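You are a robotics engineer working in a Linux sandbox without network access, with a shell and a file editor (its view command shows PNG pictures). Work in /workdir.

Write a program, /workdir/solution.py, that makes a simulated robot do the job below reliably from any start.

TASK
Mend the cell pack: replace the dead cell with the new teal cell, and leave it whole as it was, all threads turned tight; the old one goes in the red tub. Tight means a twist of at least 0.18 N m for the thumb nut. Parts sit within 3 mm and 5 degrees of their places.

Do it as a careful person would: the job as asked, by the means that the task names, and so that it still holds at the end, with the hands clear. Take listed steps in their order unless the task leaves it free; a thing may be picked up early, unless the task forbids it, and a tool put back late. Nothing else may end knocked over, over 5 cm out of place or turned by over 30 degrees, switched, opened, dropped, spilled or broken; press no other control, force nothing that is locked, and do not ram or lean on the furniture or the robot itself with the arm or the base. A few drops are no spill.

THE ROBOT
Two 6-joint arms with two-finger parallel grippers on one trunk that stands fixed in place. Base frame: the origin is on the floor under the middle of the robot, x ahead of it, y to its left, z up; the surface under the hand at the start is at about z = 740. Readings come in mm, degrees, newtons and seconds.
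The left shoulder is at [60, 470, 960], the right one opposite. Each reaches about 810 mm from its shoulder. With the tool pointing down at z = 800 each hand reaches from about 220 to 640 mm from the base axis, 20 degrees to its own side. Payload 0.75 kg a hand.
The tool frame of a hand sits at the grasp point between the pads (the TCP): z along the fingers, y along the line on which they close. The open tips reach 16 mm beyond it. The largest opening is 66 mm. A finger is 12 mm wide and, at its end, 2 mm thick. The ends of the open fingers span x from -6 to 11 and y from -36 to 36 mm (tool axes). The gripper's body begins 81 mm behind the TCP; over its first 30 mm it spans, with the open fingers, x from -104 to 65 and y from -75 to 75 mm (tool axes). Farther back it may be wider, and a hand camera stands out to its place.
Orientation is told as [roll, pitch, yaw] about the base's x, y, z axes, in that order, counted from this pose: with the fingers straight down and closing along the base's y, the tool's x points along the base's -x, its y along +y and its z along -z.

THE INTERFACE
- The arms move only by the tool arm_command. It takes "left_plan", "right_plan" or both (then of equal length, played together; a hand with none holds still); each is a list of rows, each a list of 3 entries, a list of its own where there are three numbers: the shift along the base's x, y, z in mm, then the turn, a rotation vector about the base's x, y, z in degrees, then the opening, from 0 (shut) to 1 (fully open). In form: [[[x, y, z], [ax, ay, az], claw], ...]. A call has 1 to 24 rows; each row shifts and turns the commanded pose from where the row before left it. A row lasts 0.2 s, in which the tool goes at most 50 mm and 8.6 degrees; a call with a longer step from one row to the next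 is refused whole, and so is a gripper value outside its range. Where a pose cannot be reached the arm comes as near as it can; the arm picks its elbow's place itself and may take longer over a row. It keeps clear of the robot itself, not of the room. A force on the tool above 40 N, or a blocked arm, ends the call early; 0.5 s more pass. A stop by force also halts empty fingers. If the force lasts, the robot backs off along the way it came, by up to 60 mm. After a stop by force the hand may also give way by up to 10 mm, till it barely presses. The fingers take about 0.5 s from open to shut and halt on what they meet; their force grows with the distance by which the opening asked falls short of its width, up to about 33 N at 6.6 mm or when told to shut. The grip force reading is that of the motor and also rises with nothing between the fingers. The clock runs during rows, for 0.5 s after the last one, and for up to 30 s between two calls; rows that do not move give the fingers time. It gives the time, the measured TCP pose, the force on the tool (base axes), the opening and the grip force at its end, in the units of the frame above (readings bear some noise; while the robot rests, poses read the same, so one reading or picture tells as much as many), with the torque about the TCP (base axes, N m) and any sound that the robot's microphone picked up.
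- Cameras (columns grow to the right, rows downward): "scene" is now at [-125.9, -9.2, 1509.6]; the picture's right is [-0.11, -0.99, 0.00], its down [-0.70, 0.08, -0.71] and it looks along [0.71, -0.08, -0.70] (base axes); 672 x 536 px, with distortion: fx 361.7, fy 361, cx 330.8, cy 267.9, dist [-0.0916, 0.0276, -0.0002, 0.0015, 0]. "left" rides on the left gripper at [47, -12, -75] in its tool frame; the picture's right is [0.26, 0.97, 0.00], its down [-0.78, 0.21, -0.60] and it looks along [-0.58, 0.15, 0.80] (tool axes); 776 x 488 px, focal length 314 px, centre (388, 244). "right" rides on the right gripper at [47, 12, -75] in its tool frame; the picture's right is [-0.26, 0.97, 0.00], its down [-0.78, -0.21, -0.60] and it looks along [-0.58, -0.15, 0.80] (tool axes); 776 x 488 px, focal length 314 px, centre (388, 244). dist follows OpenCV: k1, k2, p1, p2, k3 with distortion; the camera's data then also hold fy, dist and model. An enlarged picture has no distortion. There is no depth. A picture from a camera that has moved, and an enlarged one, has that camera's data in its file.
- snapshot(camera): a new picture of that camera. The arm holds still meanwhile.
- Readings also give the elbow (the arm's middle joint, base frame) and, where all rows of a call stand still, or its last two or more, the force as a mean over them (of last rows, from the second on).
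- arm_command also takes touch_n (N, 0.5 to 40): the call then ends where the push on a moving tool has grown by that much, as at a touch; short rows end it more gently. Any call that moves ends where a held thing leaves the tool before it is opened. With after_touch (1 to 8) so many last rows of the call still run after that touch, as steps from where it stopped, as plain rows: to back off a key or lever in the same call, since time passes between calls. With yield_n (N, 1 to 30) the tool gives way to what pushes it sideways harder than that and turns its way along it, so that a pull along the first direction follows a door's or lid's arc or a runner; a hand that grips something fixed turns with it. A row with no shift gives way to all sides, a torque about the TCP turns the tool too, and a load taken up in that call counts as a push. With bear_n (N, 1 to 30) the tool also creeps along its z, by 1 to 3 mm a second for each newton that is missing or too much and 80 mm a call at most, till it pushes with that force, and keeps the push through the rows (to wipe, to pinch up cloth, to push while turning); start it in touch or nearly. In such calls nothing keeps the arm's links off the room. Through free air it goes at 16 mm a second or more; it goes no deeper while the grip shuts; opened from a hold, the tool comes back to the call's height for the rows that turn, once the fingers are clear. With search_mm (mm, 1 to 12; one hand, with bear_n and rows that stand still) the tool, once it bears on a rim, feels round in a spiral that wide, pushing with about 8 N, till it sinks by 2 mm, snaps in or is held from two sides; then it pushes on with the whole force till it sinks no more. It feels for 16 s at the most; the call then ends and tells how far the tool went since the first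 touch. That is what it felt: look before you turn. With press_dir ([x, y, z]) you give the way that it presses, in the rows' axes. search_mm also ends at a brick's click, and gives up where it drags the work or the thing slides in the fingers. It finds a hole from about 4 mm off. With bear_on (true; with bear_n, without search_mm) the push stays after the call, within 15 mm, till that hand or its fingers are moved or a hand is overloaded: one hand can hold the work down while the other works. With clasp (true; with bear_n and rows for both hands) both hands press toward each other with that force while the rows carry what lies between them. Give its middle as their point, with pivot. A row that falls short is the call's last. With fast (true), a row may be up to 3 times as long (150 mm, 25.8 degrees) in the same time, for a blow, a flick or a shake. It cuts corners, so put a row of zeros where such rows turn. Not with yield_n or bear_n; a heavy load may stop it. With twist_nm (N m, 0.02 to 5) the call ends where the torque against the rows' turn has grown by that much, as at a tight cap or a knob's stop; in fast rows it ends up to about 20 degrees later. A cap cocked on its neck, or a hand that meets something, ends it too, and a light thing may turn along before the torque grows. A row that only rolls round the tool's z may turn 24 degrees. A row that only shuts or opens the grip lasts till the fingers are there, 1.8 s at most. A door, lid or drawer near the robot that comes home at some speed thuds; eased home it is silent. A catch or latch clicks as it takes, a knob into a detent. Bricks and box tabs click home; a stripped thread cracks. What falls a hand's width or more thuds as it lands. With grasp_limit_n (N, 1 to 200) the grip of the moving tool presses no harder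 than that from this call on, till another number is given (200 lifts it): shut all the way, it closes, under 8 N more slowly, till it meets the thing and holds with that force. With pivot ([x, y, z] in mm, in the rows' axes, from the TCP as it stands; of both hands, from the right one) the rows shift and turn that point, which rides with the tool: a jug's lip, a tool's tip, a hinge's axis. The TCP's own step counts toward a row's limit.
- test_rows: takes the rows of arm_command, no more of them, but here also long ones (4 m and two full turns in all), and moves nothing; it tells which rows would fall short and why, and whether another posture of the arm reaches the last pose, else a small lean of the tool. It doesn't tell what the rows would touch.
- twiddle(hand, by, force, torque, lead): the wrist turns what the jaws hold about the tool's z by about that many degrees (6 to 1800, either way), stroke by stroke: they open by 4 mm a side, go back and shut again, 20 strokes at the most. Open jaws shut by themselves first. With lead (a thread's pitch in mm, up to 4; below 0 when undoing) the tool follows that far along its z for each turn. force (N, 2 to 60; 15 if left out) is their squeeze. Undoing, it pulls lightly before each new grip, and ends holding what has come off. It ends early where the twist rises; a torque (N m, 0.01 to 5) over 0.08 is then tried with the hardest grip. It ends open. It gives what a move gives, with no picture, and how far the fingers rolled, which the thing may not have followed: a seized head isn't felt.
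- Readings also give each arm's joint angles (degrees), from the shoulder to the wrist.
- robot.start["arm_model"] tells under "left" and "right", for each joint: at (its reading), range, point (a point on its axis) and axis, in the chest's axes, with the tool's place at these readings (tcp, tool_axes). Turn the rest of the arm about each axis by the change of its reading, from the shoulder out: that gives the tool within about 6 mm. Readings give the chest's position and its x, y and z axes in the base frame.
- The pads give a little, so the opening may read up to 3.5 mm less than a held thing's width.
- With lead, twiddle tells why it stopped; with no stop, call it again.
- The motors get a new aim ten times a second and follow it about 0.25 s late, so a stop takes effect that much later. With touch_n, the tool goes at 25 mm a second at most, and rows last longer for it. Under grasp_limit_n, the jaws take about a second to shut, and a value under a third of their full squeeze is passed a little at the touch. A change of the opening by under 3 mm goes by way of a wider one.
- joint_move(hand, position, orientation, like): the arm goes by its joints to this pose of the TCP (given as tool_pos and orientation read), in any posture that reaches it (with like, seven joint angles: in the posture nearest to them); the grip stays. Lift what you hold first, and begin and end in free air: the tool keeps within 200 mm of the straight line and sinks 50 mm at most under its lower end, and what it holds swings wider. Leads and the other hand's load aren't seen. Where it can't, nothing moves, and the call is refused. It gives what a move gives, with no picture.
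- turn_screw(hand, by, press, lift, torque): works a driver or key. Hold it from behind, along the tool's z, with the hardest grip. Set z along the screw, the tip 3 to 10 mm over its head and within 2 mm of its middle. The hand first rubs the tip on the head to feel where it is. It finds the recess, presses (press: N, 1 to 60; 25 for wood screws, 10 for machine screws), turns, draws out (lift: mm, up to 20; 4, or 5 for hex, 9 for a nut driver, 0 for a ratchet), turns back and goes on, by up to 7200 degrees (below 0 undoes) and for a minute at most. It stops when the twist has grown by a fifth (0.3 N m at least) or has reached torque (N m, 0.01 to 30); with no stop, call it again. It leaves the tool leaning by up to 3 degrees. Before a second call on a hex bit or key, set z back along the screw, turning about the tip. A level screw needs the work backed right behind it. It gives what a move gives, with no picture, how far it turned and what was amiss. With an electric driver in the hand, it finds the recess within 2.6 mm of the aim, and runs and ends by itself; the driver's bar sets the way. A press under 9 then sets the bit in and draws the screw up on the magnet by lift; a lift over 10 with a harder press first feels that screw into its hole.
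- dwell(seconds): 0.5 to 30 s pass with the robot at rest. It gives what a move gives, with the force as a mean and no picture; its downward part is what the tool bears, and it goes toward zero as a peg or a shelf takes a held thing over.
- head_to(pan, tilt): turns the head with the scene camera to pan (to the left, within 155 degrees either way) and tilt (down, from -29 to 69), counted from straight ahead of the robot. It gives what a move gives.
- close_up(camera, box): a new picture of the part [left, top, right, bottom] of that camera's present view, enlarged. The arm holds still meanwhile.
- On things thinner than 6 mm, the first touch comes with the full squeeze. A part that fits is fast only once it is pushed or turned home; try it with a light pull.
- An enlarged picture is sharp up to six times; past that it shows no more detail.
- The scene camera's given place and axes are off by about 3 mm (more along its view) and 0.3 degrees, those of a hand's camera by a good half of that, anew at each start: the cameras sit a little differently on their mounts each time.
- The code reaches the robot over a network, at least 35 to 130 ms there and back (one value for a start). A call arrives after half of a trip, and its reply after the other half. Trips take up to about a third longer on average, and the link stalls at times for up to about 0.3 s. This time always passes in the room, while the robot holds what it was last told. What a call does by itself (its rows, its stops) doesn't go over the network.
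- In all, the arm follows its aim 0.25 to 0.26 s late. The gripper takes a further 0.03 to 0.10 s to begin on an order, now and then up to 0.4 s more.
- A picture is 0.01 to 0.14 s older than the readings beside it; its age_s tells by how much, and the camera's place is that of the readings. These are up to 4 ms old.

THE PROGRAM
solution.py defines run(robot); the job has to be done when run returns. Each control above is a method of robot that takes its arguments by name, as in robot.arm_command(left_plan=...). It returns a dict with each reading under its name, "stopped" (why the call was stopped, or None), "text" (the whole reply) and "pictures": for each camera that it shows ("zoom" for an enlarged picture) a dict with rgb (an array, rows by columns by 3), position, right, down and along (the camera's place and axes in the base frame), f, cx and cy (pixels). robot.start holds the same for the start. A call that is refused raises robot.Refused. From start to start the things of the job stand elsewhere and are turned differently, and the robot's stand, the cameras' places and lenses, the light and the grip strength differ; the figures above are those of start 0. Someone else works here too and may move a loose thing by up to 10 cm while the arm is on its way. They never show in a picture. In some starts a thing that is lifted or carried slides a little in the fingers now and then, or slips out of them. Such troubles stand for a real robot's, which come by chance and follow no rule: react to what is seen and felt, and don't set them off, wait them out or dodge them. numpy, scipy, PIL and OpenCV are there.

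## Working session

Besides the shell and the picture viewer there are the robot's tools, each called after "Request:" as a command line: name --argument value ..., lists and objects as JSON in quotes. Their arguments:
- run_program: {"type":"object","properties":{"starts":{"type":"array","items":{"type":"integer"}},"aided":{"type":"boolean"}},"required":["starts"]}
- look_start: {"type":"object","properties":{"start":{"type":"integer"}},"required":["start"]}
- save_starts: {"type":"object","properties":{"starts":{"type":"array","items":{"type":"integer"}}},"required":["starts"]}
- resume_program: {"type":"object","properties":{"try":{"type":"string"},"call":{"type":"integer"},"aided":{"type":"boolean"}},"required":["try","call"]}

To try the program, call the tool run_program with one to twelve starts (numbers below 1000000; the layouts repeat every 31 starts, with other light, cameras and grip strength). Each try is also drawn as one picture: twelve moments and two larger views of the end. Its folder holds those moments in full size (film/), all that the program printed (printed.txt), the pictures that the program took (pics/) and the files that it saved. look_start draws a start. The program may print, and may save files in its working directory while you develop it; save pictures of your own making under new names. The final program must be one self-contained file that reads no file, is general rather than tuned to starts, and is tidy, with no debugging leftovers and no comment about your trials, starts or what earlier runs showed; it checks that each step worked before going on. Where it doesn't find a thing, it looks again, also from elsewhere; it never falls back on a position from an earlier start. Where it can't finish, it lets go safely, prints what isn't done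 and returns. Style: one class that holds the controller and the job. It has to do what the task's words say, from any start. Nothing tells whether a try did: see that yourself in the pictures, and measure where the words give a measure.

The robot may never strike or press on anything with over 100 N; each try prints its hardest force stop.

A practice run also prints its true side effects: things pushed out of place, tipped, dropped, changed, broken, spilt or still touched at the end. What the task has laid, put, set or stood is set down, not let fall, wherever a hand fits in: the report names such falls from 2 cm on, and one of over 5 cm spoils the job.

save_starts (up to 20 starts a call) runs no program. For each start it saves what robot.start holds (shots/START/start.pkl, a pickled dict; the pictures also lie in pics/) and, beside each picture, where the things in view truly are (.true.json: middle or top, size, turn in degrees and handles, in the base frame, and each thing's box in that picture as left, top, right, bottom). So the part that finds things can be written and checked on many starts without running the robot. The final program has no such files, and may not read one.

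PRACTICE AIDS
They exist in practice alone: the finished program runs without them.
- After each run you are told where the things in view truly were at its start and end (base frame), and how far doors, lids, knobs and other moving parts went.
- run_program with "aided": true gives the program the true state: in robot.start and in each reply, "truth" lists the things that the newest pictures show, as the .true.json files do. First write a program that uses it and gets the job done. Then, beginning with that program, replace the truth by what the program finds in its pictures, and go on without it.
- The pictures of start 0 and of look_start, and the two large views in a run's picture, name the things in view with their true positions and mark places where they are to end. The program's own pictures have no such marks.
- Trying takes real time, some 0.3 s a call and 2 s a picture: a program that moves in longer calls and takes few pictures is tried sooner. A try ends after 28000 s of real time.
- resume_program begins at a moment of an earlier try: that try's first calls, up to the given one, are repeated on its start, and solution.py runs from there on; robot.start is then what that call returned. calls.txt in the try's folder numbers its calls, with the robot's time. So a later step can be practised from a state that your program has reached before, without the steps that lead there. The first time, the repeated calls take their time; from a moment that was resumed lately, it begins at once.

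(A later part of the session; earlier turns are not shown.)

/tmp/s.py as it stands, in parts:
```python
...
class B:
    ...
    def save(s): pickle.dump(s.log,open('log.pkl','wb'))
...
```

View /tmp/m061.png

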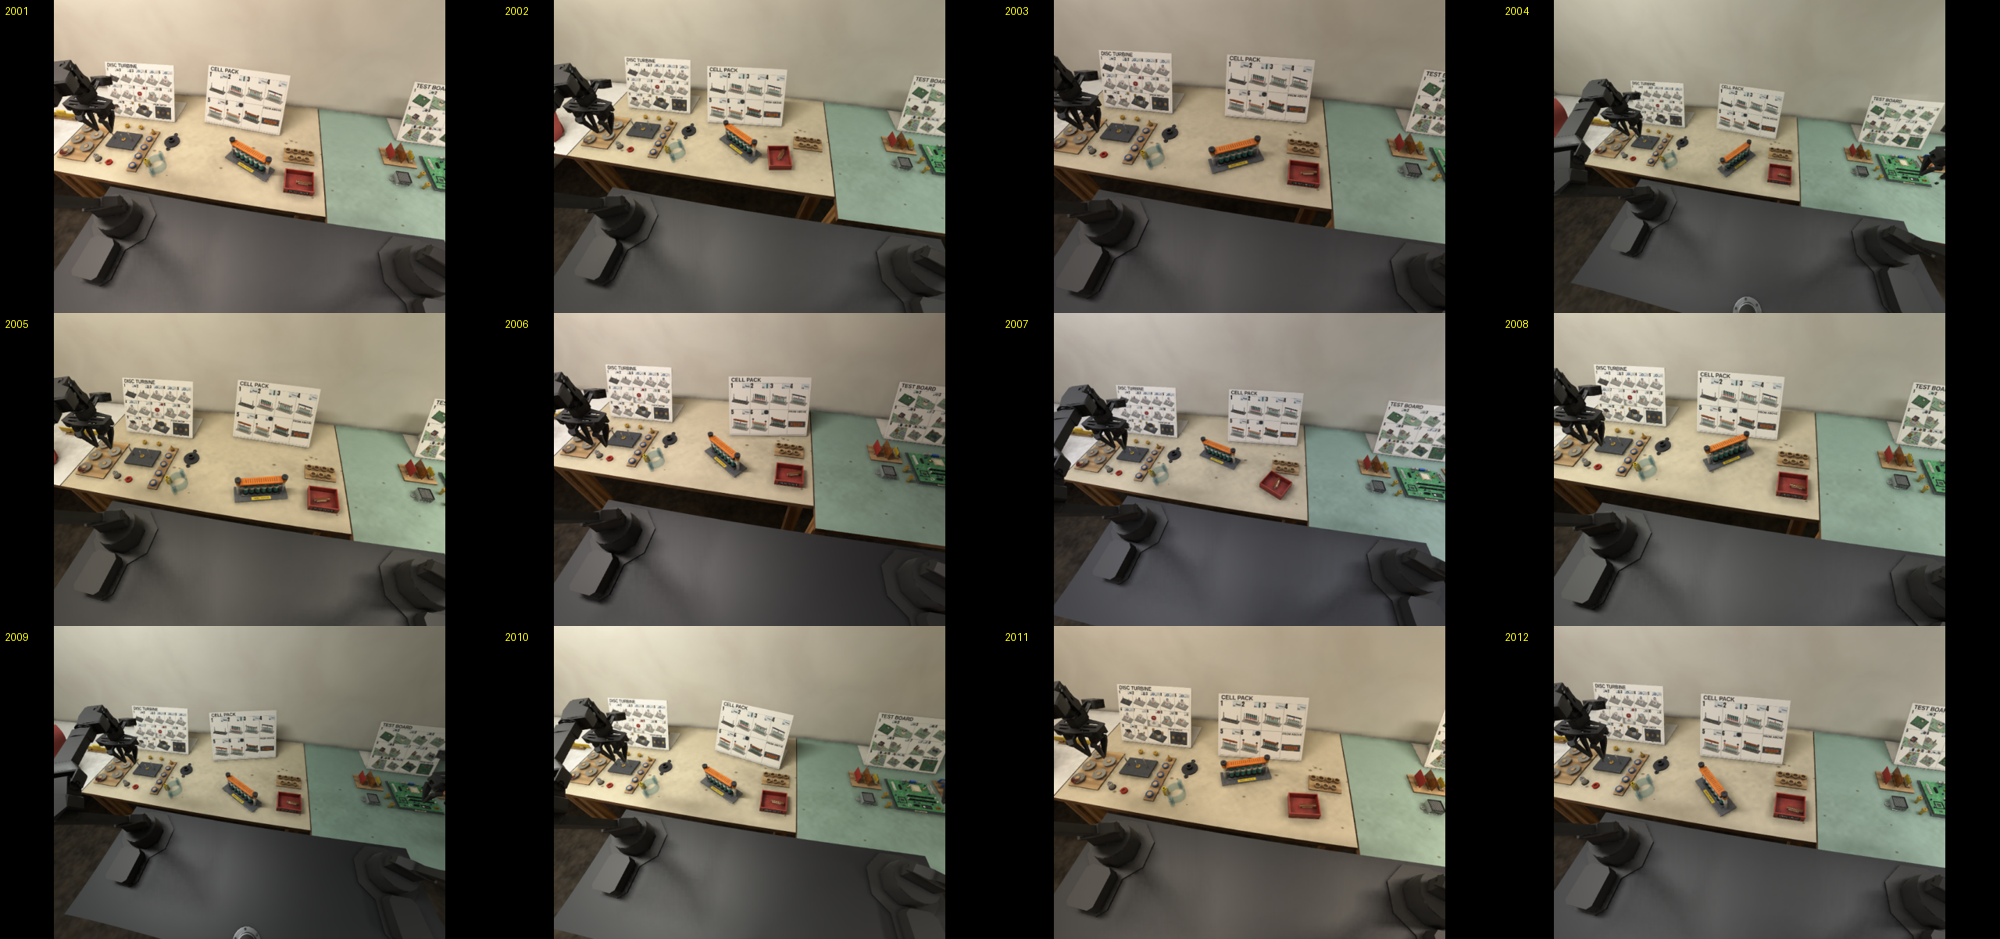

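View /workdir/runs/061_start2012/film.png

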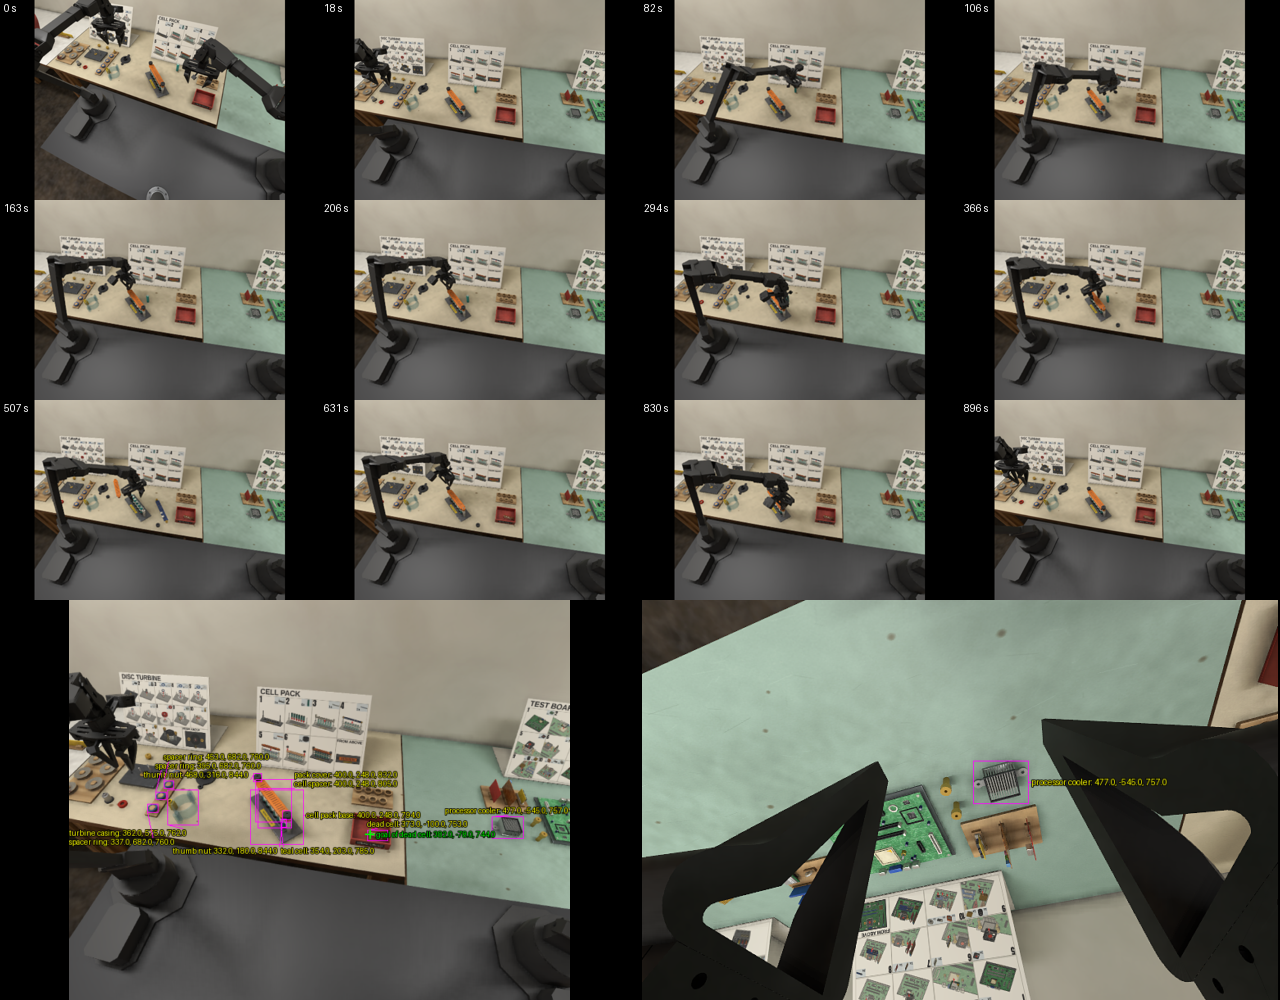

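Request:
run_program --starts '[2013,2014,2015,2016,2017,2018,2019,2020,2021,2022,2023,2024]'

```text
start 2013: the program ran to its end; ended at 1132 s after 512 calls; force stops 0; side effects: none; picture: runs/062_start2013/film.png
truly, at the start (base frame, mm): cell pack base middle [421.0, 50.0, 794.0], turned -57.0 degrees; teal cell middle [386.0, 104.0, 785.0], turned -57.0 degrees; teal cell middle [400.0, 83.0, 785.0], turned -57.0 degrees; teal cell middle [414.0, 61.0, 785.0], turned -57.0 degrees; teal cell middle [531.0, -105.0, 772.0], turned 59.0 degrees; teal cell middle [442.0, 17.0, 785.0], turned -57.0 degrees; teal cell middle [456.0, -5.0, 785.0], turned -57.0 degrees; cell spacer middle [421.0, 50.0, 805.0], turned -57.0 degrees; charge board middle [421.0, 49.0, 823.0], turned -57.0 degrees; pack cover middle [421.0, 50.0, 832.0], turned -57.0 degrees; thumb nut middle [369.0, 130.0, 844.0], turned -57.0 degrees; thumb nut middle [473.0, -31.0, 844.0], turned -57.0 degrees; dead cell middle [428.0, 39.0, 785.0], turned -57.0 degrees; red tub top [382.0, -228.0, 744.0], turned -90.0 degrees; reject tub middle [382.0, -228.0, 757.0], turned -90.0 degrees; cell holder middle [537.0, -228.0, 750.0], turned -90.0 degrees
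truly, at the end (base frame, mm): cell pack base middle [424.0, 52.0, 794.0], turned -57.0 degrees; teal cell middle [389.0, 106.0, 785.0], turned -57.0 degrees; teal cell middle [403.0, 84.0, 785.0], turned -57.0 degrees; teal cell middle [417.0, 62.0, 785.0], turned -57.0 degrees; teal cell middle [431.0, 41.0, 785.0], turned -43.0 degrees; teal cell middle [445.0, 19.0, 785.0], turned -57.0 degrees; teal cell middle [459.0, -3.0, 785.0], turned -57.0 degrees; cell spacer middle [424.0, 51.0, 805.0], turned -57.0 degrees; charge board middle [423.0, 52.0, 823.0], turned -57.0 degrees; pack cover middle [424.0, 51.0, 832.0], turned -57.0 degrees; thumb nut middle [372.0, 132.0, 844.0], turned -50.0 degrees; thumb nut middle [476.0, -29.0, 844.0], turned -9.0 degrees; dead cell middle [389.0, -233.0, 753.0], turned 21.0 degrees; red tub top [382.0, -228.0, 744.0], turned -90.0 degrees; spacer ring middle [337.0, 532.0, 760.0], turned -90.0 degrees; spacer ring middle [395.0, 532.0, 760.0], turned -90.0 degrees
the new cell has slipped from the fingers; trying again
The pack is mended.

start 2014: the program ran to its end; ended at 935 s after 468 calls; force stops 0; side effects: none; picture: runs/062_start2014/film.png
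truly, at the start (base frame, mm): cell pack base middle [510.0, 278.0, 794.0], turned -150.0 degrees; teal cell middle [566.0, 310.0, 785.0], turned -150.0 degrees; teal cell middle [544.0, 297.0, 785.0], turned -150.0 degrees; teal cell middle [521.0, 284.0, 785.0], turned -150.0 degrees; teal cell middle [525.0, 146.0, 772.0], turned -39.0 degrees; cell spacer middle [510.0, 278.0, 805.0], turned -150.0 degrees; charge board middle [510.0, 278.0, 823.0], turned -150.0 degrees; pack cover middle [510.0, 278.0, 832.0], turned -150.0 degrees; thumb nut middle [593.0, 326.0, 844.0], turned -150.0 degrees; thumb nut middle [427.0, 230.0, 844.0], turned -150.0 degrees; dead cell middle [499.0, 271.0, 785.0], turned -150.0 degrees; red tub top [382.0, -28.0, 744.0], turned -90.0 degrees; reject tub middle [382.0, -28.0, 757.0], turned -90.0 degrees; cell holder middle [537.0, -28.0, 750.0], turned -90.0 degrees; turbine casing middle [362.0, 625.0, 762.0], turned 180.0 degrees; turbine cover middle [527.0, 615.0, 751.0], turned 0.0 degrees
truly, at the end (base frame, mm): cell pack base middle [510.0, 281.0, 794.0], turned -150.0 degrees; cell spacer middle [510.0, 281.0, 805.0], turned -150.0 degrees; pack cover middle [509.0, 281.0, 832.0], turned -150.0 degrees; thumb nut middle [593.0, 329.0, 844.0], turned -87.0 degrees; thumb nut middle [427.0, 233.0, 844.0], turned 62.0 degrees; dead cell middle [397.0, -49.0, 753.0], turned -106.0 degrees; red tub top [382.0, -28.0, 744.0], turned -90.0 degrees; turbine casing middle [362.0, 625.0, 762.0], turned 180.0 degrees; spacer ring middle [337.0, 732.0, 760.0], turned -90.0 degrees; spacer ring middle [395.0, 732.0, 760.0], turned -90.0 degrees; processor cooler middle [477.0, -495.0, 757.0], turned -90.0 degrees; spacer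 ring middle [453.0, 732.0, 760.0], turned -90.0 degrees; ring holder middle [447.0, 732.0, 751.0], turned -90.0 degrees; turbine cover middle [527.0, 615.0, 751.0], turned 0.0 degrees; spacer ring middle [511.0, 732.0, 760.0], turned -90.0 degrees
The pack is mended.

start 2015: the program ran to its end; ended at 1045 s after 468 calls; force stops 0; side effects: none; picture: runs/062_start2015/film.png
truly, at the start (base frame, mm): cell pack base middle [522.0, 136.0, 794.0], turned -93.0 degrees; teal cell middle [526.0, 201.0, 785.0], turned -93.0 degrees; teal cell middle [524.0, 175.0, 785.0], turned -93.0 degrees; teal cell middle [523.0, 149.0, 785.0], turned -93.0 degrees; teal cell middle [671.0, -154.0, 772.0], turned 57.0 degrees; teal cell middle [520.0, 97.0, 785.0], turned -93.0 degrees; teal cell middle [518.0, 71.0, 785.0], turned -93.0 degrees; cell spacer middle [522.0, 136.0, 805.0], turned -93.0 degrees; charge board middle [521.0, 136.0, 823.0], turned -93.0 degrees; pack cover middle [522.0, 136.0, 832.0], turned -93.0 degrees; thumb nut middle [528.0, 231.0, 844.0], turned -93.0 degrees; thumb nut middle [516.0, 40.0, 844.0], turned -93.0 degrees; dead cell middle [521.0, 123.0, 785.0], turned -93.0 degrees; red tub top [531.0, -73.0, 744.0], turned -9.0 degrees; reject tub middle [531.0, -73.0, 757.0], turned -9.0 degrees; turbine casing middle [412.0, 425.0, 762.0], turned 180.0 degrees
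truly, at the end (base frame, mm): cell pack base middle [523.0, 137.0, 794.0], turned -93.0 degrees; teal cell middle [527.0, 201.0, 785.0], turned -93.0 degrees; teal cell middle [525.0, 175.0, 785.0], turned -93.0 degrees; teal cell middle [524.0, 149.0, 785.0], turned -93.0 degrees; teal cell middle [523.0, 124.0, 785.0], turned 37.0 degrees; teal cell middle [521.0, 98.0, 785.0], turned -93.0 degrees; teal cell middle [519.0, 72.0, 785.0], turned -93.0 degrees; cell spacer middle [523.0, 137.0, 805.0], turned -93.0 degrees; charge board middle [523.0, 136.0, 823.0], turned -93.0 degrees; pack cover middle [523.0, 136.0, 832.0], turned -93.0 degrees; thumb nut middle [529.0, 232.0, 844.0], turned 124.0 degrees; thumb nut middle [517.0, 41.0, 844.0], turned -174.0 degrees; dead cell middle [543.0, -87.0, 753.0], turned 59.0 degrees; red tub top [531.0, -73.0, 744.0], turned -9.0 degrees; spacer ring middle [387.0, 532.0, 760.0], turned -90.0 degrees; spacer ring middle [445.0, 532.0, 760.0], turned -90.0 degrees
The pack is mended.

start 2016: the program ran to its end; ended at 917 s after 453 calls; force stops 0; side effects: none; picture: runs/062_start2016/film.png
truly, at the start (base frame, mm): cell pack base middle [591.0, 226.0, 794.0], turned -75.0 degrees; teal cell middle [574.0, 289.0, 785.0], turned -75.0 degrees; teal cell middle [581.0, 263.0, 785.0], turned -75.0 degrees; teal cell middle [587.0, 238.0, 785.0], turned -75.0 degrees; teal cell middle [514.0, -69.0, 772.0], turned -140.0 degrees; teal cell middle [601.0, 188.0, 785.0], turned -75.0 degrees; teal cell middle [608.0, 163.0, 785.0], turned -75.0 degrees; cell spacer middle [591.0, 226.0, 805.0], turned -75.0 degrees; charge board middle [590.0, 226.0, 823.0], turned -75.0 degrees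; pack cover middle [591.0, 226.0, 832.0], turned -75.0 degrees; thumb nut middle [566.0, 318.0, 844.0], turned -75.0 degrees; thumb nut middle [616.0, 133.0, 844.0], turned -75.0 degrees; dead cell middle [594.0, 213.0, 785.0], turned -75.0 degrees; red tub top [432.0, -28.0, 744.0], turned -90.0 degrees; reject tub middle [432.0, -28.0, 757.0], turned -90.0 degrees; turbine casing middle [412.0, 625.0, 762.0], turned 180.0 degrees
truly, at the end (base frame, mm): cell pack base middle [592.0, 228.0, 794.0], turned -74.0 degrees; teal cell middle [574.0, 291.0, 785.0], turned -74.0 degrees; teal cell middle [582.0, 266.0, 785.0], turned -74.0 degrees; teal cell middle [589.0, 241.0, 785.0], turned -74.0 degrees; teal cell middle [596.0, 215.0, 785.0], turned -111.0 degrees; teal cell middle [603.0, 191.0, 785.0], turned -74.0 degrees; teal cell middle [610.0, 166.0, 785.0], turned -74.0 degrees; cell spacer middle [592.0, 228.0, 805.0], turned -74.0 degrees; charge board middle [592.0, 227.0, 823.0], turned -74.0 degrees; pack cover middle [593.0, 228.0, 832.0], turned -74.0 degrees; thumb nut middle [566.0, 320.0, 844.0], turned -155.0 degrees; thumb nut middle [619.0, 136.0, 844.0], turned -141.0 degrees; dead cell middle [432.0, -50.0, 753.0], turned 177.0 degrees; red tub top [432.0, -28.0, 744.0], turned -90.0 degrees; turbine casing middle [412.0, 625.0, 762.0], turned 180.0 degrees; spacer ring middle [387.0, 732.0, 760.0], turned -90.0 degrees
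The pack is mended.

start 2017: the program ran to its end; ended at 974 s after 480 calls; force stops 0; side effects: none; picture: runs/062_start2017/film.png
truly, at the start (base frame, mm): cell pack base middle [491.0, 87.0, 794.0], turned -110.0 degrees; teal cell middle [514.0, 148.0, 785.0], turned -110.0 degrees; teal cell middle [505.0, 124.0, 785.0], turned -110.0 degrees; teal cell middle [496.0, 100.0, 785.0], turned -110.0 degrees; teal cell middle [570.0, -81.0, 781.0], turned -5.0 degrees; teal cell middle [478.0, 51.0, 785.0], turned -110.0 degrees; teal cell middle [468.0, 26.0, 785.0], turned -110.0 degrees; cell spacer middle [491.0, 87.0, 805.0], turned -110.0 degrees; charge board middle [491.0, 88.0, 823.0], turned -110.0 degrees; pack cover middle [491.0, 87.0, 832.0], turned -110.0 degrees; thumb nut middle [525.0, 177.0, 844.0], turned -110.0 degrees; thumb nut middle [458.0, -3.0, 844.0], turned -110.0 degrees; dead cell middle [487.0, 75.0, 785.0], turned -110.0 degrees; red tub top [382.0, -128.0, 744.0], turned -90.0 degrees; reject tub middle [382.0, -128.0, 757.0], turned -90.0 degrees; cell holder middle [576.0, -135.0, 750.0], turned -91.0 degrees
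truly, at the end (base frame, mm): cell pack base middle [492.0, 89.0, 794.0], turned -110.0 degrees; teal cell middle [515.0, 150.0, 785.0], turned -110.0 degrees; teal cell middle [506.0, 126.0, 785.0], turned -110.0 degrees; teal cell middle [497.0, 102.0, 785.0], turned -110.0 degrees; teal cell middle [488.0, 78.0, 785.0], turned -48.0 degrees; teal cell middle [479.0, 53.0, 785.0], turned -110.0 degrees; teal cell middle [470.0, 29.0, 785.0], turned -110.0 degrees; cell spacer middle [492.0, 90.0, 805.0], turned -110.0 degrees; charge board middle [492.0, 90.0, 823.0], turned -110.0 degrees; pack cover middle [493.0, 89.0, 832.0], turned -110.0 degrees; thumb nut middle [526.0, 180.0, 844.0], turned 152.0 degrees; thumb nut middle [459.0, -1.0, 844.0], turned 170.0 degrees; dead cell middle [374.0, -148.0, 753.0], turned 169.0 degrees; red tub top [382.0, -128.0, 744.0], turned -90.0 degrees; turbine casing middle [362.0, 525.0, 762.0], turned 180.0 degrees; spacer ring middle [337.0, 632.0, 760.0], turned -90.0 degrees
the cover is not where it was; trying again
The pack is mended.

start 2018: the program ran to its end; ended at 906 s after 459 calls; force stops 0; side effects: none; picture: runs/062_start2018/film.png
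truly, at the start (base frame, mm): cell pack base middle [499.0, 179.0, 794.0], turned -79.0 degrees; teal cell middle [486.0, 242.0, 785.0], turned -79.0 degrees; teal cell middle [491.0, 217.0, 785.0], turned -79.0 degrees; teal cell middle [496.0, 191.0, 785.0], turned -79.0 degrees; teal cell middle [596.0, 44.0, 772.0], turned -41.0 degrees; teal cell middle [506.0, 140.0, 785.0], turned -79.0 degrees; teal cell middle [511.0, 115.0, 785.0], turned -79.0 degrees; cell spacer middle [499.0, 179.0, 805.0], turned -79.0 degrees; charge board middle [498.0, 179.0, 823.0], turned -79.0 degrees; pack cover middle [499.0, 179.0, 832.0], turned -79.0 degrees; thumb nut middle [481.0, 273.0, 844.0], turned -79.0 degrees; thumb nut middle [516.0, 84.0, 844.0], turned -79.0 degrees; dead cell middle [501.0, 166.0, 785.0], turned -79.0 degrees; red tub top [382.0, -128.0, 744.0], turned -90.0 degrees; reject tub middle [382.0, -128.0, 757.0], turned -90.0 degrees; cell holder middle [537.0, -128.0, 750.0], turned -90.0 degrees
truly, at the end (base frame, mm): cell pack base middle [500.0, 180.0, 794.0], turned -79.0 degrees; teal cell middle [487.0, 244.0, 785.0], turned -79.0 degrees; teal cell middle [492.0, 218.0, 785.0], turned -79.0 degrees; teal cell middle [497.0, 193.0, 785.0], turned -79.0 degrees; teal cell middle [502.0, 167.0, 785.0], turned 178.0 degrees; teal cell middle [507.0, 142.0, 785.0], turned -79.0 degrees; teal cell middle [512.0, 117.0, 785.0], turned -79.0 degrees; cell spacer middle [500.0, 180.0, 805.0], turned -79.0 degrees; charge board middle [499.0, 179.0, 823.0], turned -79.0 degrees; pack cover middle [499.0, 180.0, 832.0], turned -79.0 degrees; thumb nut middle [481.0, 274.0, 844.0], turned -134.0 degrees; thumb nut middle [518.0, 86.0, 844.0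], turned -87.0 degrees; dead cell middle [384.0, -149.0, 753.0], turned 179.0 degrees; red tub top [382.0, -128.0, 744.0], turned -90.0 degrees; turbine casing middle [362.0, 525.0, 762.0], turned -180.0 degrees; spacer ring middle [337.0, 632.0, 760.0], turned -90.0 degrees
The pack is mended.

start 2019: the program ran to its end; ended at 950 s after 471 calls; force stops 0; side effects: none; picture: runs/062_start2019/film.png
truly, at the start (base frame, mm): cell pack base middle [401.0, 121.0, 794.0], turned -56.0 degrees; teal cell middle [365.0, 175.0, 785.0], turned -56.0 degrees; teal cell middle [379.0, 153.0, 785.0], turned -56.0 degrees; teal cell middle [394.0, 132.0, 785.0], turned -56.0 degrees; teal cell middle [397.0, -44.0, 772.0], turned -13.0 degrees; teal cell middle [422.0, 88.0, 785.0], turned -56.0 degrees; teal cell middle [437.0, 67.0, 785.0], turned -56.0 degrees; cell spacer middle [401.0, 121.0, 805.0], turned -56.0 degrees; charge board middle [400.0, 120.0, 823.0], turned -56.0 degrees; pack cover middle [401.0, 121.0, 832.0], turned -56.0 degrees; thumb nut middle [347.0, 200.0, 844.0], turned -56.0 degrees; thumb nut middle [454.0, 41.0, 844.0], turned -56.0 degrees; dead cell middle [408.0, 110.0, 785.0], turned -56.0 degrees; red tub top [382.0, -228.0, 744.0], turned -90.0 degrees; reject tub middle [382.0, -228.0, 757.0], turned -90.0 degrees; cell holder middle [537.0, -228.0, 750.0], turned -90.0 degrees
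truly, at the end (base frame, mm): cell pack base middle [402.0, 123.0, 794.0], turned -56.0 degrees; teal cell middle [366.0, 176.0, 785.0], turned -56.0 degrees; teal cell middle [380.0, 155.0, 785.0], turned -56.0 degrees; teal cell middle [395.0, 134.0, 785.0], turned -56.0 degrees; teal cell middle [410.0, 112.0, 785.0], turned -1.0 degrees; teal cell middle [424.0, 91.0, 785.0], turned -56.0 degrees; teal cell middle [439.0, 69.0, 785.0], turned -56.0 degrees; cell spacer middle [403.0, 122.0, 805.0], turned -56.0 degrees; charge board middle [402.0, 122.0, 823.0], turned -56.0 degrees; pack cover middle [402.0, 122.0, 832.0], turned -56.0 degrees; thumb nut middle [348.0, 202.0, 844.0], turned -115.0 degrees; thumb nut middle [456.0, 43.0, 844.0], turned -72.0 degrees; dead cell middle [382.0, -226.0, 753.0], turned 13.0 degrees; red tub top [382.0, -228.0, 744.0], turned -90.0 degrees; spacer ring middle [337.0, 532.0, 760.0], turned -90.0 degrees; spacer ring middle [395.0, 532.0, 760.0], turned -90.0 degrees
the board has slipped from the fingers; trying again
The pack is mended.

start 2020: the program ran to its end; ended at 972 s after 443 calls; force stops 0; side effects: none; picture: runs/062_start2020/film.png
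truly, at the start (base frame, mm): cell pack base middle [475.0, 215.0, 794.0], turned -106.0 degrees; teal cell middle [494.0, 278.0, 785.0], turned -106.0 degrees; teal cell middle [486.0, 253.0, 785.0], turned -106.0 degrees; teal cell middle [479.0, 228.0, 785.0], turned -106.0 degrees; teal cell middle [639.0, 115.0, 772.0], turned 174.0 degrees; teal cell middle [464.0, 178.0, 785.0], turned -106.0 degrees; teal cell middle [457.0, 153.0, 785.0], turned -106.0 degrees; cell spacer middle [475.0, 215.0, 805.0], turned -106.0 degrees; charge board middle [475.0, 216.0, 823.0], turned -106.0 degrees; pack cover middle [475.0, 215.0, 832.0], turned -106.0 degrees; thumb nut middle [502.0, 308.0, 844.0], turned -106.0 degrees; thumb nut middle [449.0, 123.0, 844.0], turned -106.0 degrees; dead cell middle [472.0, 203.0, 785.0], turned -106.0 degrees; red tub top [432.0, -28.0, 744.0], turned -90.0 degrees; reject tub middle [432.0, -28.0, 757.0], turned -90.0 degrees; turbine casing middle [412.0, 625.0, 762.0], turned 180.0 degrees
truly, at the end (base frame, mm): cell pack base middle [474.0, 216.0, 794.0], turned -107.0 degrees; teal cell middle [493.0, 278.0, 785.0], turned -107.0 degrees; teal cell middle [486.0, 253.0, 785.0], turned -107.0 degrees; teal cell middle [478.0, 229.0, 785.0], turned -107.0 degrees; teal cell middle [471.0, 204.0, 785.0], turned -180.0 degrees; teal cell middle [463.0, 179.0, 785.0], turned -107.0 degrees; teal cell middle [456.0, 154.0, 785.0], turned -107.0 degrees; cell spacer middle [475.0, 217.0, 805.0], turned -107.0 degrees; charge board middle [475.0, 217.0, 823.0], turned -107.0 degrees; pack cover middle [475.0, 217.0, 832.0], turned -107.0 degrees; thumb nut middle [502.0, 308.0, 844.0], turned 111.0 degrees; thumb nut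 middle [447.0, 124.0, 844.0], turned 161.0 degrees; dead cell middle [445.0, -48.0, 753.0], turned 76.0 degrees; red tub top [432.0, -28.0, 744.0], turned -90.0 degrees; turbine casing middle [412.0, 625.0, 762.0], turned 180.0 degrees; spacer ring middle [387.0, 732.0, 760.0], turned -90.0 degrees
the board has slipped from the fingers; trying again
The pack is mended.

start 2021: the program ran to its end; ended at 964 s after 455 calls; force stops 0; side effects: none; picture: runs/062_start2021/film.png
truly, at the start (base frame, mm): cell pack base middle [427.0, 100.0, 794.0], turned -79.0 degrees; teal cell middle [414.0, 164.0, 785.0], turned -79.0 degrees; teal cell middle [419.0, 139.0, 785.0], turned -79.0 degrees; teal cell middle [424.0, 113.0, 785.0], turned -79.0 degrees; teal cell middle [572.0, -11.0, 772.0], turned 123.0 degrees; teal cell middle [434.0, 62.0, 785.0], turned -79.0 degrees; teal cell middle [440.0, 37.0, 785.0], turned -79.0 degrees; cell spacer middle [427.0, 100.0, 805.0], turned -79.0 degrees; charge board middle [426.0, 100.0, 823.0], turned -79.0 degrees; pack cover middle [427.0, 100.0, 832.0], turned -79.0 degrees; thumb nut middle [408.0, 194.0, 844.0], turned -79.0 degrees; thumb nut middle [446.0, 6.0, 844.0], turned -79.0 degrees; dead cell middle [429.0, 88.0, 785.0], turned -79.0 degrees; red tub top [382.0, -128.0, 744.0], turned -90.0 degrees; reject tub middle [382.0, -128.0, 757.0], turned -90.0 degrees; cell holder middle [537.0, -128.0, 750.0], turned -90.0 degrees
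truly, at the end (base frame, mm): cell pack base middle [428.0, 102.0, 794.0], turned -78.0 degrees; teal cell middle [415.0, 165.0, 785.0], turned -78.0 degrees; teal cell middle [420.0, 140.0, 785.0], turned -78.0 degrees; teal cell middle [425.0, 114.0, 785.0], turned -78.0 degrees; teal cell middle [431.0, 89.0, 785.0], turned -132.0 degrees; teal cell middle [436.0, 63.0, 785.0], turned -78.0 degrees; teal cell middle [441.0, 38.0, 785.0], turned -78.0 degrees; cell spacer middle [428.0, 102.0, 805.0], turned -78.0 degrees; charge board middle [427.0, 102.0, 823.0], turned -78.0 degrees; pack cover middle [427.0, 102.0, 832.0], turned -78.0 degrees; thumb nut middle [408.0, 196.0, 844.0], turned 165.0 degrees; thumb nut middle [448.0, 8.0, 844.0], turned -54.0 degrees; dead cell middle [375.0, -148.0, 753.0], turned 168.0 degrees; red tub top [382.0, -128.0, 744.0], turned -90.0 degrees; turbine casing middle [362.0, 525.0, 762.0], turned 180.0 degrees; spacer ring middle [337.0, 632.0, 760.0], turned -90.0 degrees
The pack is mended.

start 2022: the program ran to its end; ended at 1058 s after 511 calls; force stops 0; side effects: none; picture: runs/062_start2022/film.png
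truly, at the start (base frame, mm): cell pack base middle [401.0, 105.0, 794.0], turned -102.0 degrees; teal cell middle [414.0, 169.0, 785.0], turned -102.0 degrees; teal cell middle [409.0, 143.0, 785.0], turned -102.0 degrees; teal cell middle [404.0, 118.0, 785.0], turned -102.0 degrees; teal cell middle [484.0, -93.0, 772.0], turned -130.0 degrees; teal cell middle [393.0, 67.0, 785.0], turned -102.0 degrees; teal cell middle [388.0, 42.0, 785.0], turned -102.0 degrees; cell spacer middle [401.0, 105.0, 805.0], turned -102.0 degrees; charge board middle [401.0, 105.0, 823.0], turned -102.0 degrees; pack cover middle [401.0, 105.0, 832.0], turned -102.0 degrees; thumb nut middle [420.0, 199.0, 844.0], turned -102.0 degrees; thumb nut middle [382.0, 11.0, 844.0], turned -102.0 degrees; dead cell middle [398.0, 93.0, 785.0], turned -102.0 degrees; red tub top [382.0, -228.0, 744.0], turned -90.0 degrees; reject tub middle [382.0, -228.0, 757.0], turned -90.0 degrees; cell holder middle [537.0, -228.0, 750.0], turned -90.0 degrees
truly, at the end (base frame, mm): cell pack base middle [401.0, 106.0, 794.0], turned -101.0 degrees; teal cell middle [414.0, 170.0, 785.0], turned -101.0 degrees; teal cell middle [409.0, 145.0, 785.0], turned -101.0 degrees; teal cell middle [404.0, 119.0, 785.0], turned -101.0 degrees; teal cell middle [399.0, 94.0, 785.0], turned -133.0 degrees; teal cell middle [394.0, 68.0, 785.0], turned -101.0 degrees; teal cell middle [389.0, 43.0, 785.0], turned -101.0 degrees; cell spacer middle [402.0, 107.0, 805.0], turned -101.0 degrees; charge board middle [401.0, 107.0, 823.0], turned -101.0 degrees; pack cover middle [401.0, 106.0, 832.0], turned -101.0 degrees; thumb nut middle [420.0, 201.0, 844.0], turned 177.0 degrees; thumb nut middle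 [383.0, 12.0, 844.0], turned -155.0 degrees; dead cell middle [389.0, -230.0, 753.0], turned 23.0 degrees; red tub top [382.0, -228.0, 744.0], turned -90.0 degrees; spacer ring middle [337.0, 532.0, 760.0], turned -90.0 degrees; spacer ring middle [395.0, 532.0, 760.0], turned -90.0 degrees
the left arm was stopped in row 7 (left hand): the held thing left the tool; the commanded pose is now the measured one; trying again
The pack is mended.

start 2023: the program ran to its end; ended at 966 s after 478 calls; force stops 0; side effects: none; picture: runs/062_start2023/film.png
truly, at the start (base frame, mm): cell pack base middle [497.0, 156.0, 794.0], turned -76.0 degrees; teal cell middle [481.0, 219.0, 785.0], turned -76.0 degrees; teal cell middle [487.0, 193.0, 785.0], turned -76.0 degrees; teal cell middle [494.0, 168.0, 785.0], turned -76.0 degrees; teal cell middle [593.0, -54.0, 772.0], turned -11.0 degrees; teal cell middle [506.0, 118.0, 785.0], turned -76.0 degrees; teal cell middle [513.0, 93.0, 785.0], turned -76.0 degrees; cell spacer middle [497.0, 156.0, 805.0], turned -76.0 degrees; charge board middle [496.0, 155.0, 823.0], turned -76.0 degrees; pack cover middle [497.0, 156.0, 832.0], turned -76.0 degrees; thumb nut middle [473.0, 249.0, 844.0], turned -76.0 degrees; thumb nut middle [520.0, 62.0, 844.0], turned -76.0 degrees; dead cell middle [500.0, 143.0, 785.0], turned -76.0 degrees; red tub top [382.0, -78.0, 744.0], turned -90.0 degrees; reject tub middle [382.0, -78.0, 757.0], turned -90.0 degrees; cell holder middle [537.0, -78.0, 750.0], turned -90.0 degrees
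truly, at the end (base frame, mm): cell pack base middle [498.0, 157.0, 794.0], turned -75.0 degrees; teal cell middle [482.0, 219.0, 785.0], turned -75.0 degrees; teal cell middle [488.0, 194.0, 785.0], turned -75.0 degrees; teal cell middle [495.0, 169.0, 785.0], turned -75.0 degrees; teal cell middle [502.0, 144.0, 785.0], turned 51.0 degrees; teal cell middle [508.0, 119.0, 785.0], turned -75.0 degrees; teal cell middle [515.0, 94.0, 785.0], turned -75.0 degrees; cell spacer middle [499.0, 157.0, 805.0], turned -75.0 degrees; charge board middle [498.0, 156.0, 823.0], turned -75.0 degrees; pack cover middle [498.0, 156.0, 832.0], turned -75.0 degrees; thumb nut middle [474.0, 249.0, 844.0], turned -159.0 degrees; thumb nut middle [523.0, 64.0, 844.0], turned -137.0 degrees; dead cell middle [374.0, -95.0, 753.0], turned -11.0 degrees; red tub top [382.0, -78.0, 744.0], turned -90.0 degrees; turbine casing middle [362.0, 575.0, 762.0], turned -180.0 degrees; spacer ring middle [337.0, 682.0, 760.0], turned -90.0 degrees
the board is not where it was; trying again
The pack is mended.

start 2024: the program ran to its end; ended at 975 s after 475 calls; force stops 0; side effects: none; picture: runs/062_start2024/film.png
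truly, at the start (base frame, mm): cell pack base middle [496.0, 202.0, 794.0], turned -43.0 degrees; teal cell middle [449.0, 246.0, 785.0], turned -43.0 degrees; teal cell middle [468.0, 229.0, 785.0], turned -43.0 degrees; teal cell middle [487.0, 211.0, 785.0], turned -43.0 degrees; teal cell middle [529.0, 8.0, 772.0], turned -175.0 degrees; teal cell middle [525.0, 176.0, 785.0], turned -43.0 degrees; teal cell middle [544.0, 158.0, 785.0], turned -43.0 degrees; cell spacer middle [496.0, 202.0, 805.0], turned -43.0 degrees; charge board middle [496.0, 202.0, 823.0], turned -43.0 degrees; pack cover middle [496.0, 202.0, 832.0], turned -43.0 degrees; thumb nut middle [426.0, 267.0, 844.0], turned -43.0 degrees; thumb nut middle [567.0, 137.0, 844.0], turned -43.0 degrees; dead cell middle [506.0, 193.0, 785.0], turned -43.0 degrees; red tub top [382.0, -128.0, 744.0], turned -90.0 degrees; reject tub middle [382.0, -128.0, 757.0], turned -90.0 degrees; cell holder middle [537.0, -128.0, 750.0], turned -90.0 degrees
truly, at the end (base frame, mm): cell pack base middle [497.0, 204.0, 794.0], turned -42.0 degrees; teal cell middle [449.0, 247.0, 785.0], turned -42.0 degrees; teal cell middle [469.0, 230.0, 785.0], turned -42.0 degrees; teal cell middle [488.0, 213.0, 785.0], turned -42.0 degrees; teal cell middle [507.0, 195.0, 785.0], turned -65.0 degrees; teal cell middle [526.0, 177.0, 785.0], turned -42.0 degrees; teal cell middle [546.0, 160.0, 785.0], turned -43.0 degrees; cell spacer middle [497.0, 204.0, 805.0], turned -42.0 degrees; charge board middle [496.0, 203.0, 823.0], turned -42.0 degrees; pack cover middle [497.0, 203.0, 832.0], turned -42.0 degrees; thumb nut middle [426.0, 268.0, 844.0], turned -118.0 degrees; thumb nut middle [568.0, 139.0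, 844.0], turned -78.0 degrees; dead cell middle [383.0, -151.0, 753.0], turned 179.0 degrees; red tub top [382.0, -128.0, 744.0], turned -90.0 degrees; turbine casing middle [362.0, 525.0, 762.0], turned 180.0 degrees; spacer ring middle [337.0, 632.0, 760.0], turned -90.0 degrees
The pack is mended.
```

```bash
cd /workdir && ls runs/062_start2022; grep -n -i "left the tool" runs/062_start2022/calls.txt | head; head -5 runs/062_start2022/calls.txt; ls runs/062_start2022/pics | grep png | wc -l; ls runs/062_start2014/pics | grep png | tr '\n' ' '
```

```text
calls.txt
film
film.png
pics
printed.txt
solution.py
1 5.0 s arm_command
2 10.2 s arm_command
3 11.5 s head_to
4 11.5 s snapshot
5 11.6 s close_up
110
000_left.png 000_right.png 000_scene.png 006_scene.png 007_zoom.png 008_zoom.png 011_scene.png 012_zoom.png 013_zoom.png 015_scene.png 016_zoom.png 017_zoom.png 018_zoom.png 020_left.png 023_left.png 025_left.png 028_left.png 031_left.png 035_left.png 037_left.png 041_left.png 043_left.png 047_left.png 054_left.png 060_left.png 064_zoom.png 101_zoom.png 103_zoom.png 106_left.png 110_left.png 116_left.png 121_left.png 156_zoom.png 158_zoom.png 161_left.png 165_left.png 171_left.png 177_left.png 183_left.png 186_left.png 193_left.png 197_left.png 199_left.png 205_left.png 208_left.png 215_left.png 219_left.png 221_left.png 228_left.png 229_zoom.png 231_zoom.png 234_left.png 244_zoom.png 247_left.png 249_left.png 253_left.png 255_left.png 257_left.png 261_left.png 269_left.png 273_left.png 275_left.png 281_left.png 283_left.png 285_left.png 288_left.png 296_left.png 300_left.png 302_left.png 306_left.png 308_left.png 310_left.png 313_left.png 322_left.png 331_left.png 336_left.png 338_left.png 341_left.png 343_left.png 345_left.png 348_left.png 357_left.png 360_left.png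 375_zoom.png 397_left.png 400_left.png 416_left.png 419_left.png 430_left.png 435_left.png 437_left.png 442_left.png 444_left.png 446_left.png 450_left.png 458_left.png 461_left.png 491_left.png 494_left.png 502_left.png 506_left.png 509_left.png 511_left.png 513_left.png 517_left.png 
```

View /workdir/runs/062_start2022/film.png

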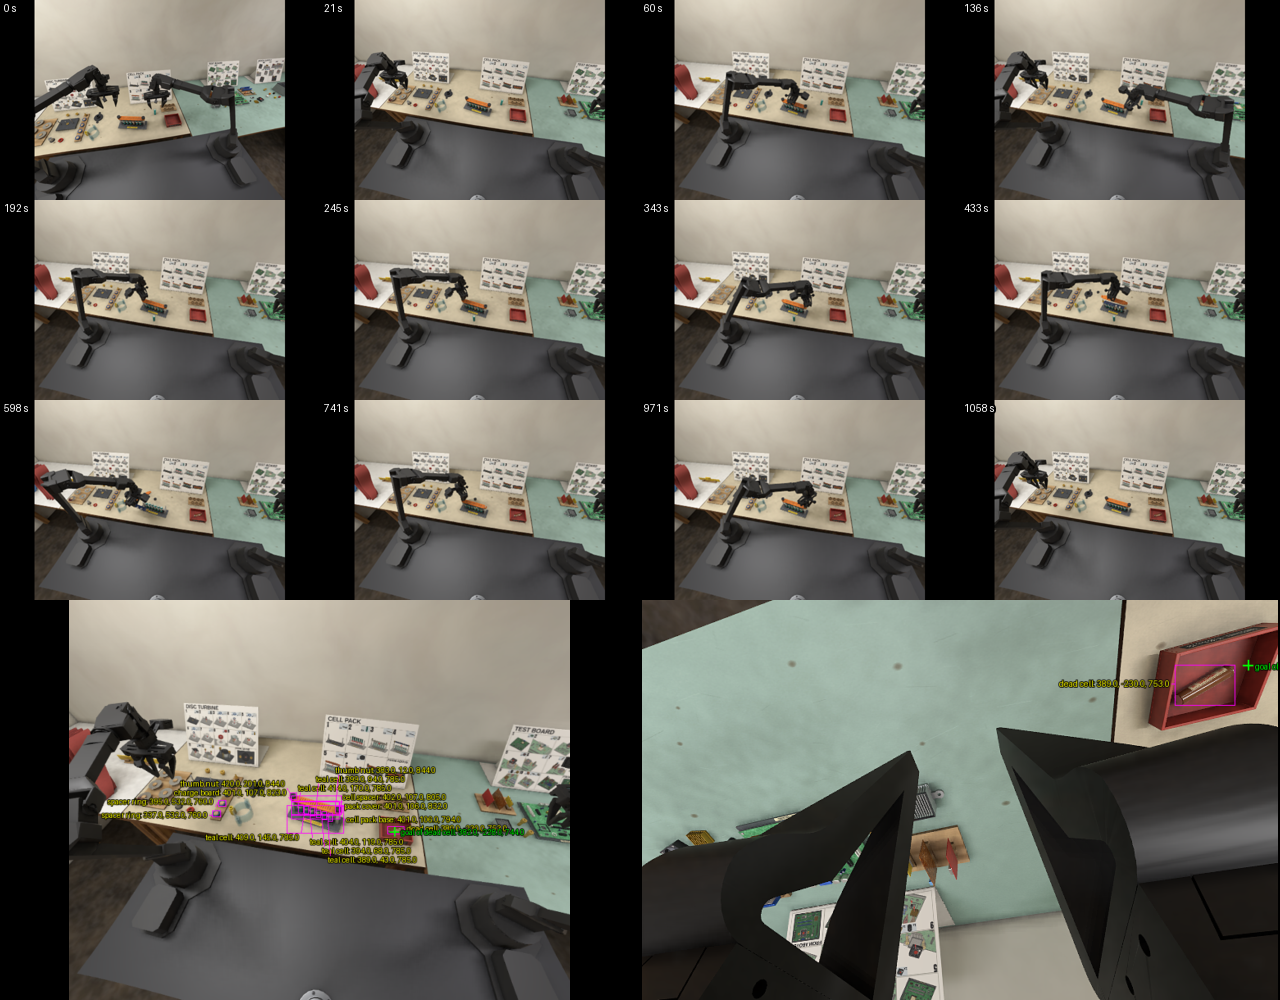

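```bash
cd /workdir && ls runs/062_start2022/pics | grep png | tr '\n' ' '; python3 - <<'E'
import glob
from PIL import Image, ImageDraw
def mont(fs,out,c=4,sz=(500,400)):
    ims=[]
    for f in fs:
        im=Image.open(f).convert('RGB'); im.thumbnail(sz); ImageDraw.Draw(im).text((5,5),f.split('/')[-1],fill=(255,255,0)); ims.append(im)
    w=max(i.size[0] for i in ims);h=max(i.size[1] for i in ims)
    M=Image.new('RGB',(c*w,((len(ims)+c-1)//c)*h))
    for i,im in enumerate(ims): M.paste(im,((i%c)*w,(i//c)*h))
    M.save(out)
mont(['runs/062_start2014/pics/%s.png'%n for n in '269_left 296_left 331_left 375_zoom 502_left 517_left'.split()],'/tmp/a.png',3,(640,402))
E
```

```text
000_left.png 000_right.png 000_scene.png 005_scene.png 006_zoom.png 007_zoom.png 010_scene.png 011_zoom.png 012_zoom.png 014_scene.png 015_zoom.png 016_zoom.png 017_zoom.png 020_left.png 022_left.png 025_left.png 027_left.png 031_left.png 038_left.png 041_left.png 045_left.png 049_left.png 053_right.png 056_right.png 058_right.png 062_right.png 064_right.png 071_right.png 073_right.png 077_right.png 085_right.png 092_left.png 126_zoom.png 128_zoom.png 132_left.png 135_left.png 142_left.png 146_left.png 178_zoom.png 180_zoom.png 183_left.png 187_left.png 193_left.png 197_left.png 203_left.png 206_left.png 212_left.png 216_left.png 219_left.png 224_left.png 227_left.png 234_left.png 238_left.png 240_left.png 246_left.png 247_zoom.png 250_zoom.png 253_left.png 262_zoom.png 266_left.png 268_left.png 279_left.png 281_left.png 283_left.png 286_left.png 296_left.png 300_left.png 302_left.png 308_left.png 311_left.png 313_left.png 316_left.png 324_left.png 328_left.png 330_left.png 335_left.png 337_left.png 339_left.png 342_left.png 353_left.png 358_left.png 360_left.png 364_left.png 366_left.png 368_left.png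 371_left.png 377_left.png 380_left.png 410_left.png 413_left.png 424_left.png 427_left.png 429_left.png 433_left.png 436_left.png 438_left.png 441_left.png 450_left.png 453_left.png 482_left.png 485_left.png 506_left.png 522_left.png 525_left.png 538_left.png 542_left.png 549_left.png 551_left.png 553_left.png 557_left.png 
```

View /tmp/a.png

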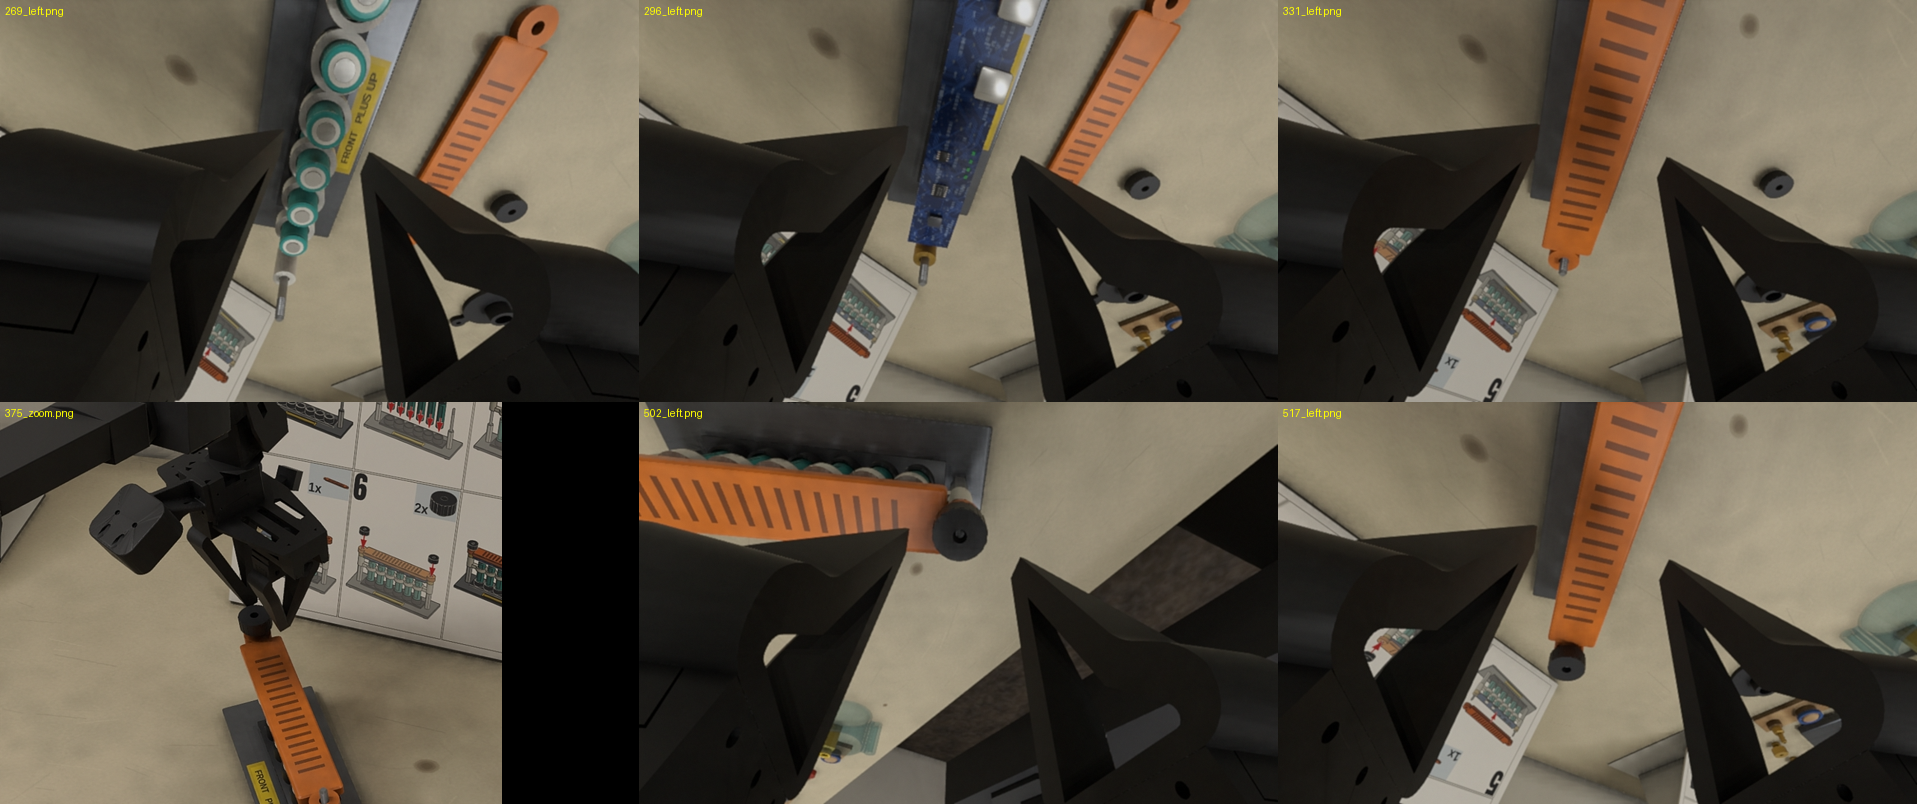

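```bash
cd /workdir && sed -n 436,500p runs/062_start2022/calls.txt | tr '\n' ';' | sed 's/ s arm_command//g'; python3 - <<'E'
import glob
from PIL import Image, ImageDraw
def mont(fs,out,c=4,sz=(500,400)):
    ims=[]
    for f in fs:
        im=Image.open(f).convert('RGB'); im.thumbnail(sz); ImageDraw.Draw(im).text((5,5),f.split('/')[-1],fill=(255,255,0)); ims.append(im)
    w=max(i.size[0] for i in ims);h=max(i.size[1] for i in ims)
    M=Image.new('RGB',(c*w,((len(ims)+c-1)//c)*h))
    for i,im in enumerate(ims): M.paste(im,((i%c)*w,(i//c)*h))
    M.save(out)
mont(['runs/062_start2022/pics/%s.png'%n for n in '482_left 485_left 506_left 522_left 525_left 538_left'.split()],'/tmp/a.png',3,(640,402))
E
grep -l "held thing left the tool" runs/*/printed.txt | head -20
```

```text
436 941.8;437 941.8 s snapshot;438 943.6;439 946.3;440 946.4 s snapshot;441 947.5;442 951.4;443 952.8;444 954.2;445 955.5;446 956.9;447 958.2;448 959.6;449 961.0;450 962.4;451 963.7;452 965.1;453 966.5;454 967.3;455 969.8;456 971.0;457 972.2;458 973.4;459 977.2;460 977.2 s snapshot;461 978.5;462 982.5;463 984.3;464 985.7;465 987.0;466 988.4;467 989.8;468 991.1;469 992.5;470 993.9;471 995.2;472 996.0;473 997.4;474 998.5;475 999.9;476 1000.0 s snapshot;477 1002.4;478 1007.8;479 1007.9 s snapshot;480 1009.1;481 1013.0;482 1014.8;483 1016.2;484 1017.5;485 1018.9;486 1020.3;487 1021.0;488 1022.5;489 1024.6;490 1025.9;491 1026.0 s snapshot;492 1028.3;493 1033.8;494 1036.2;495 1036.2 s snapshot;496 1038.5;497 1039.8;498 1041.2;499 1042.6;500 1043.9;runs/062_start2022/printed.txt
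```

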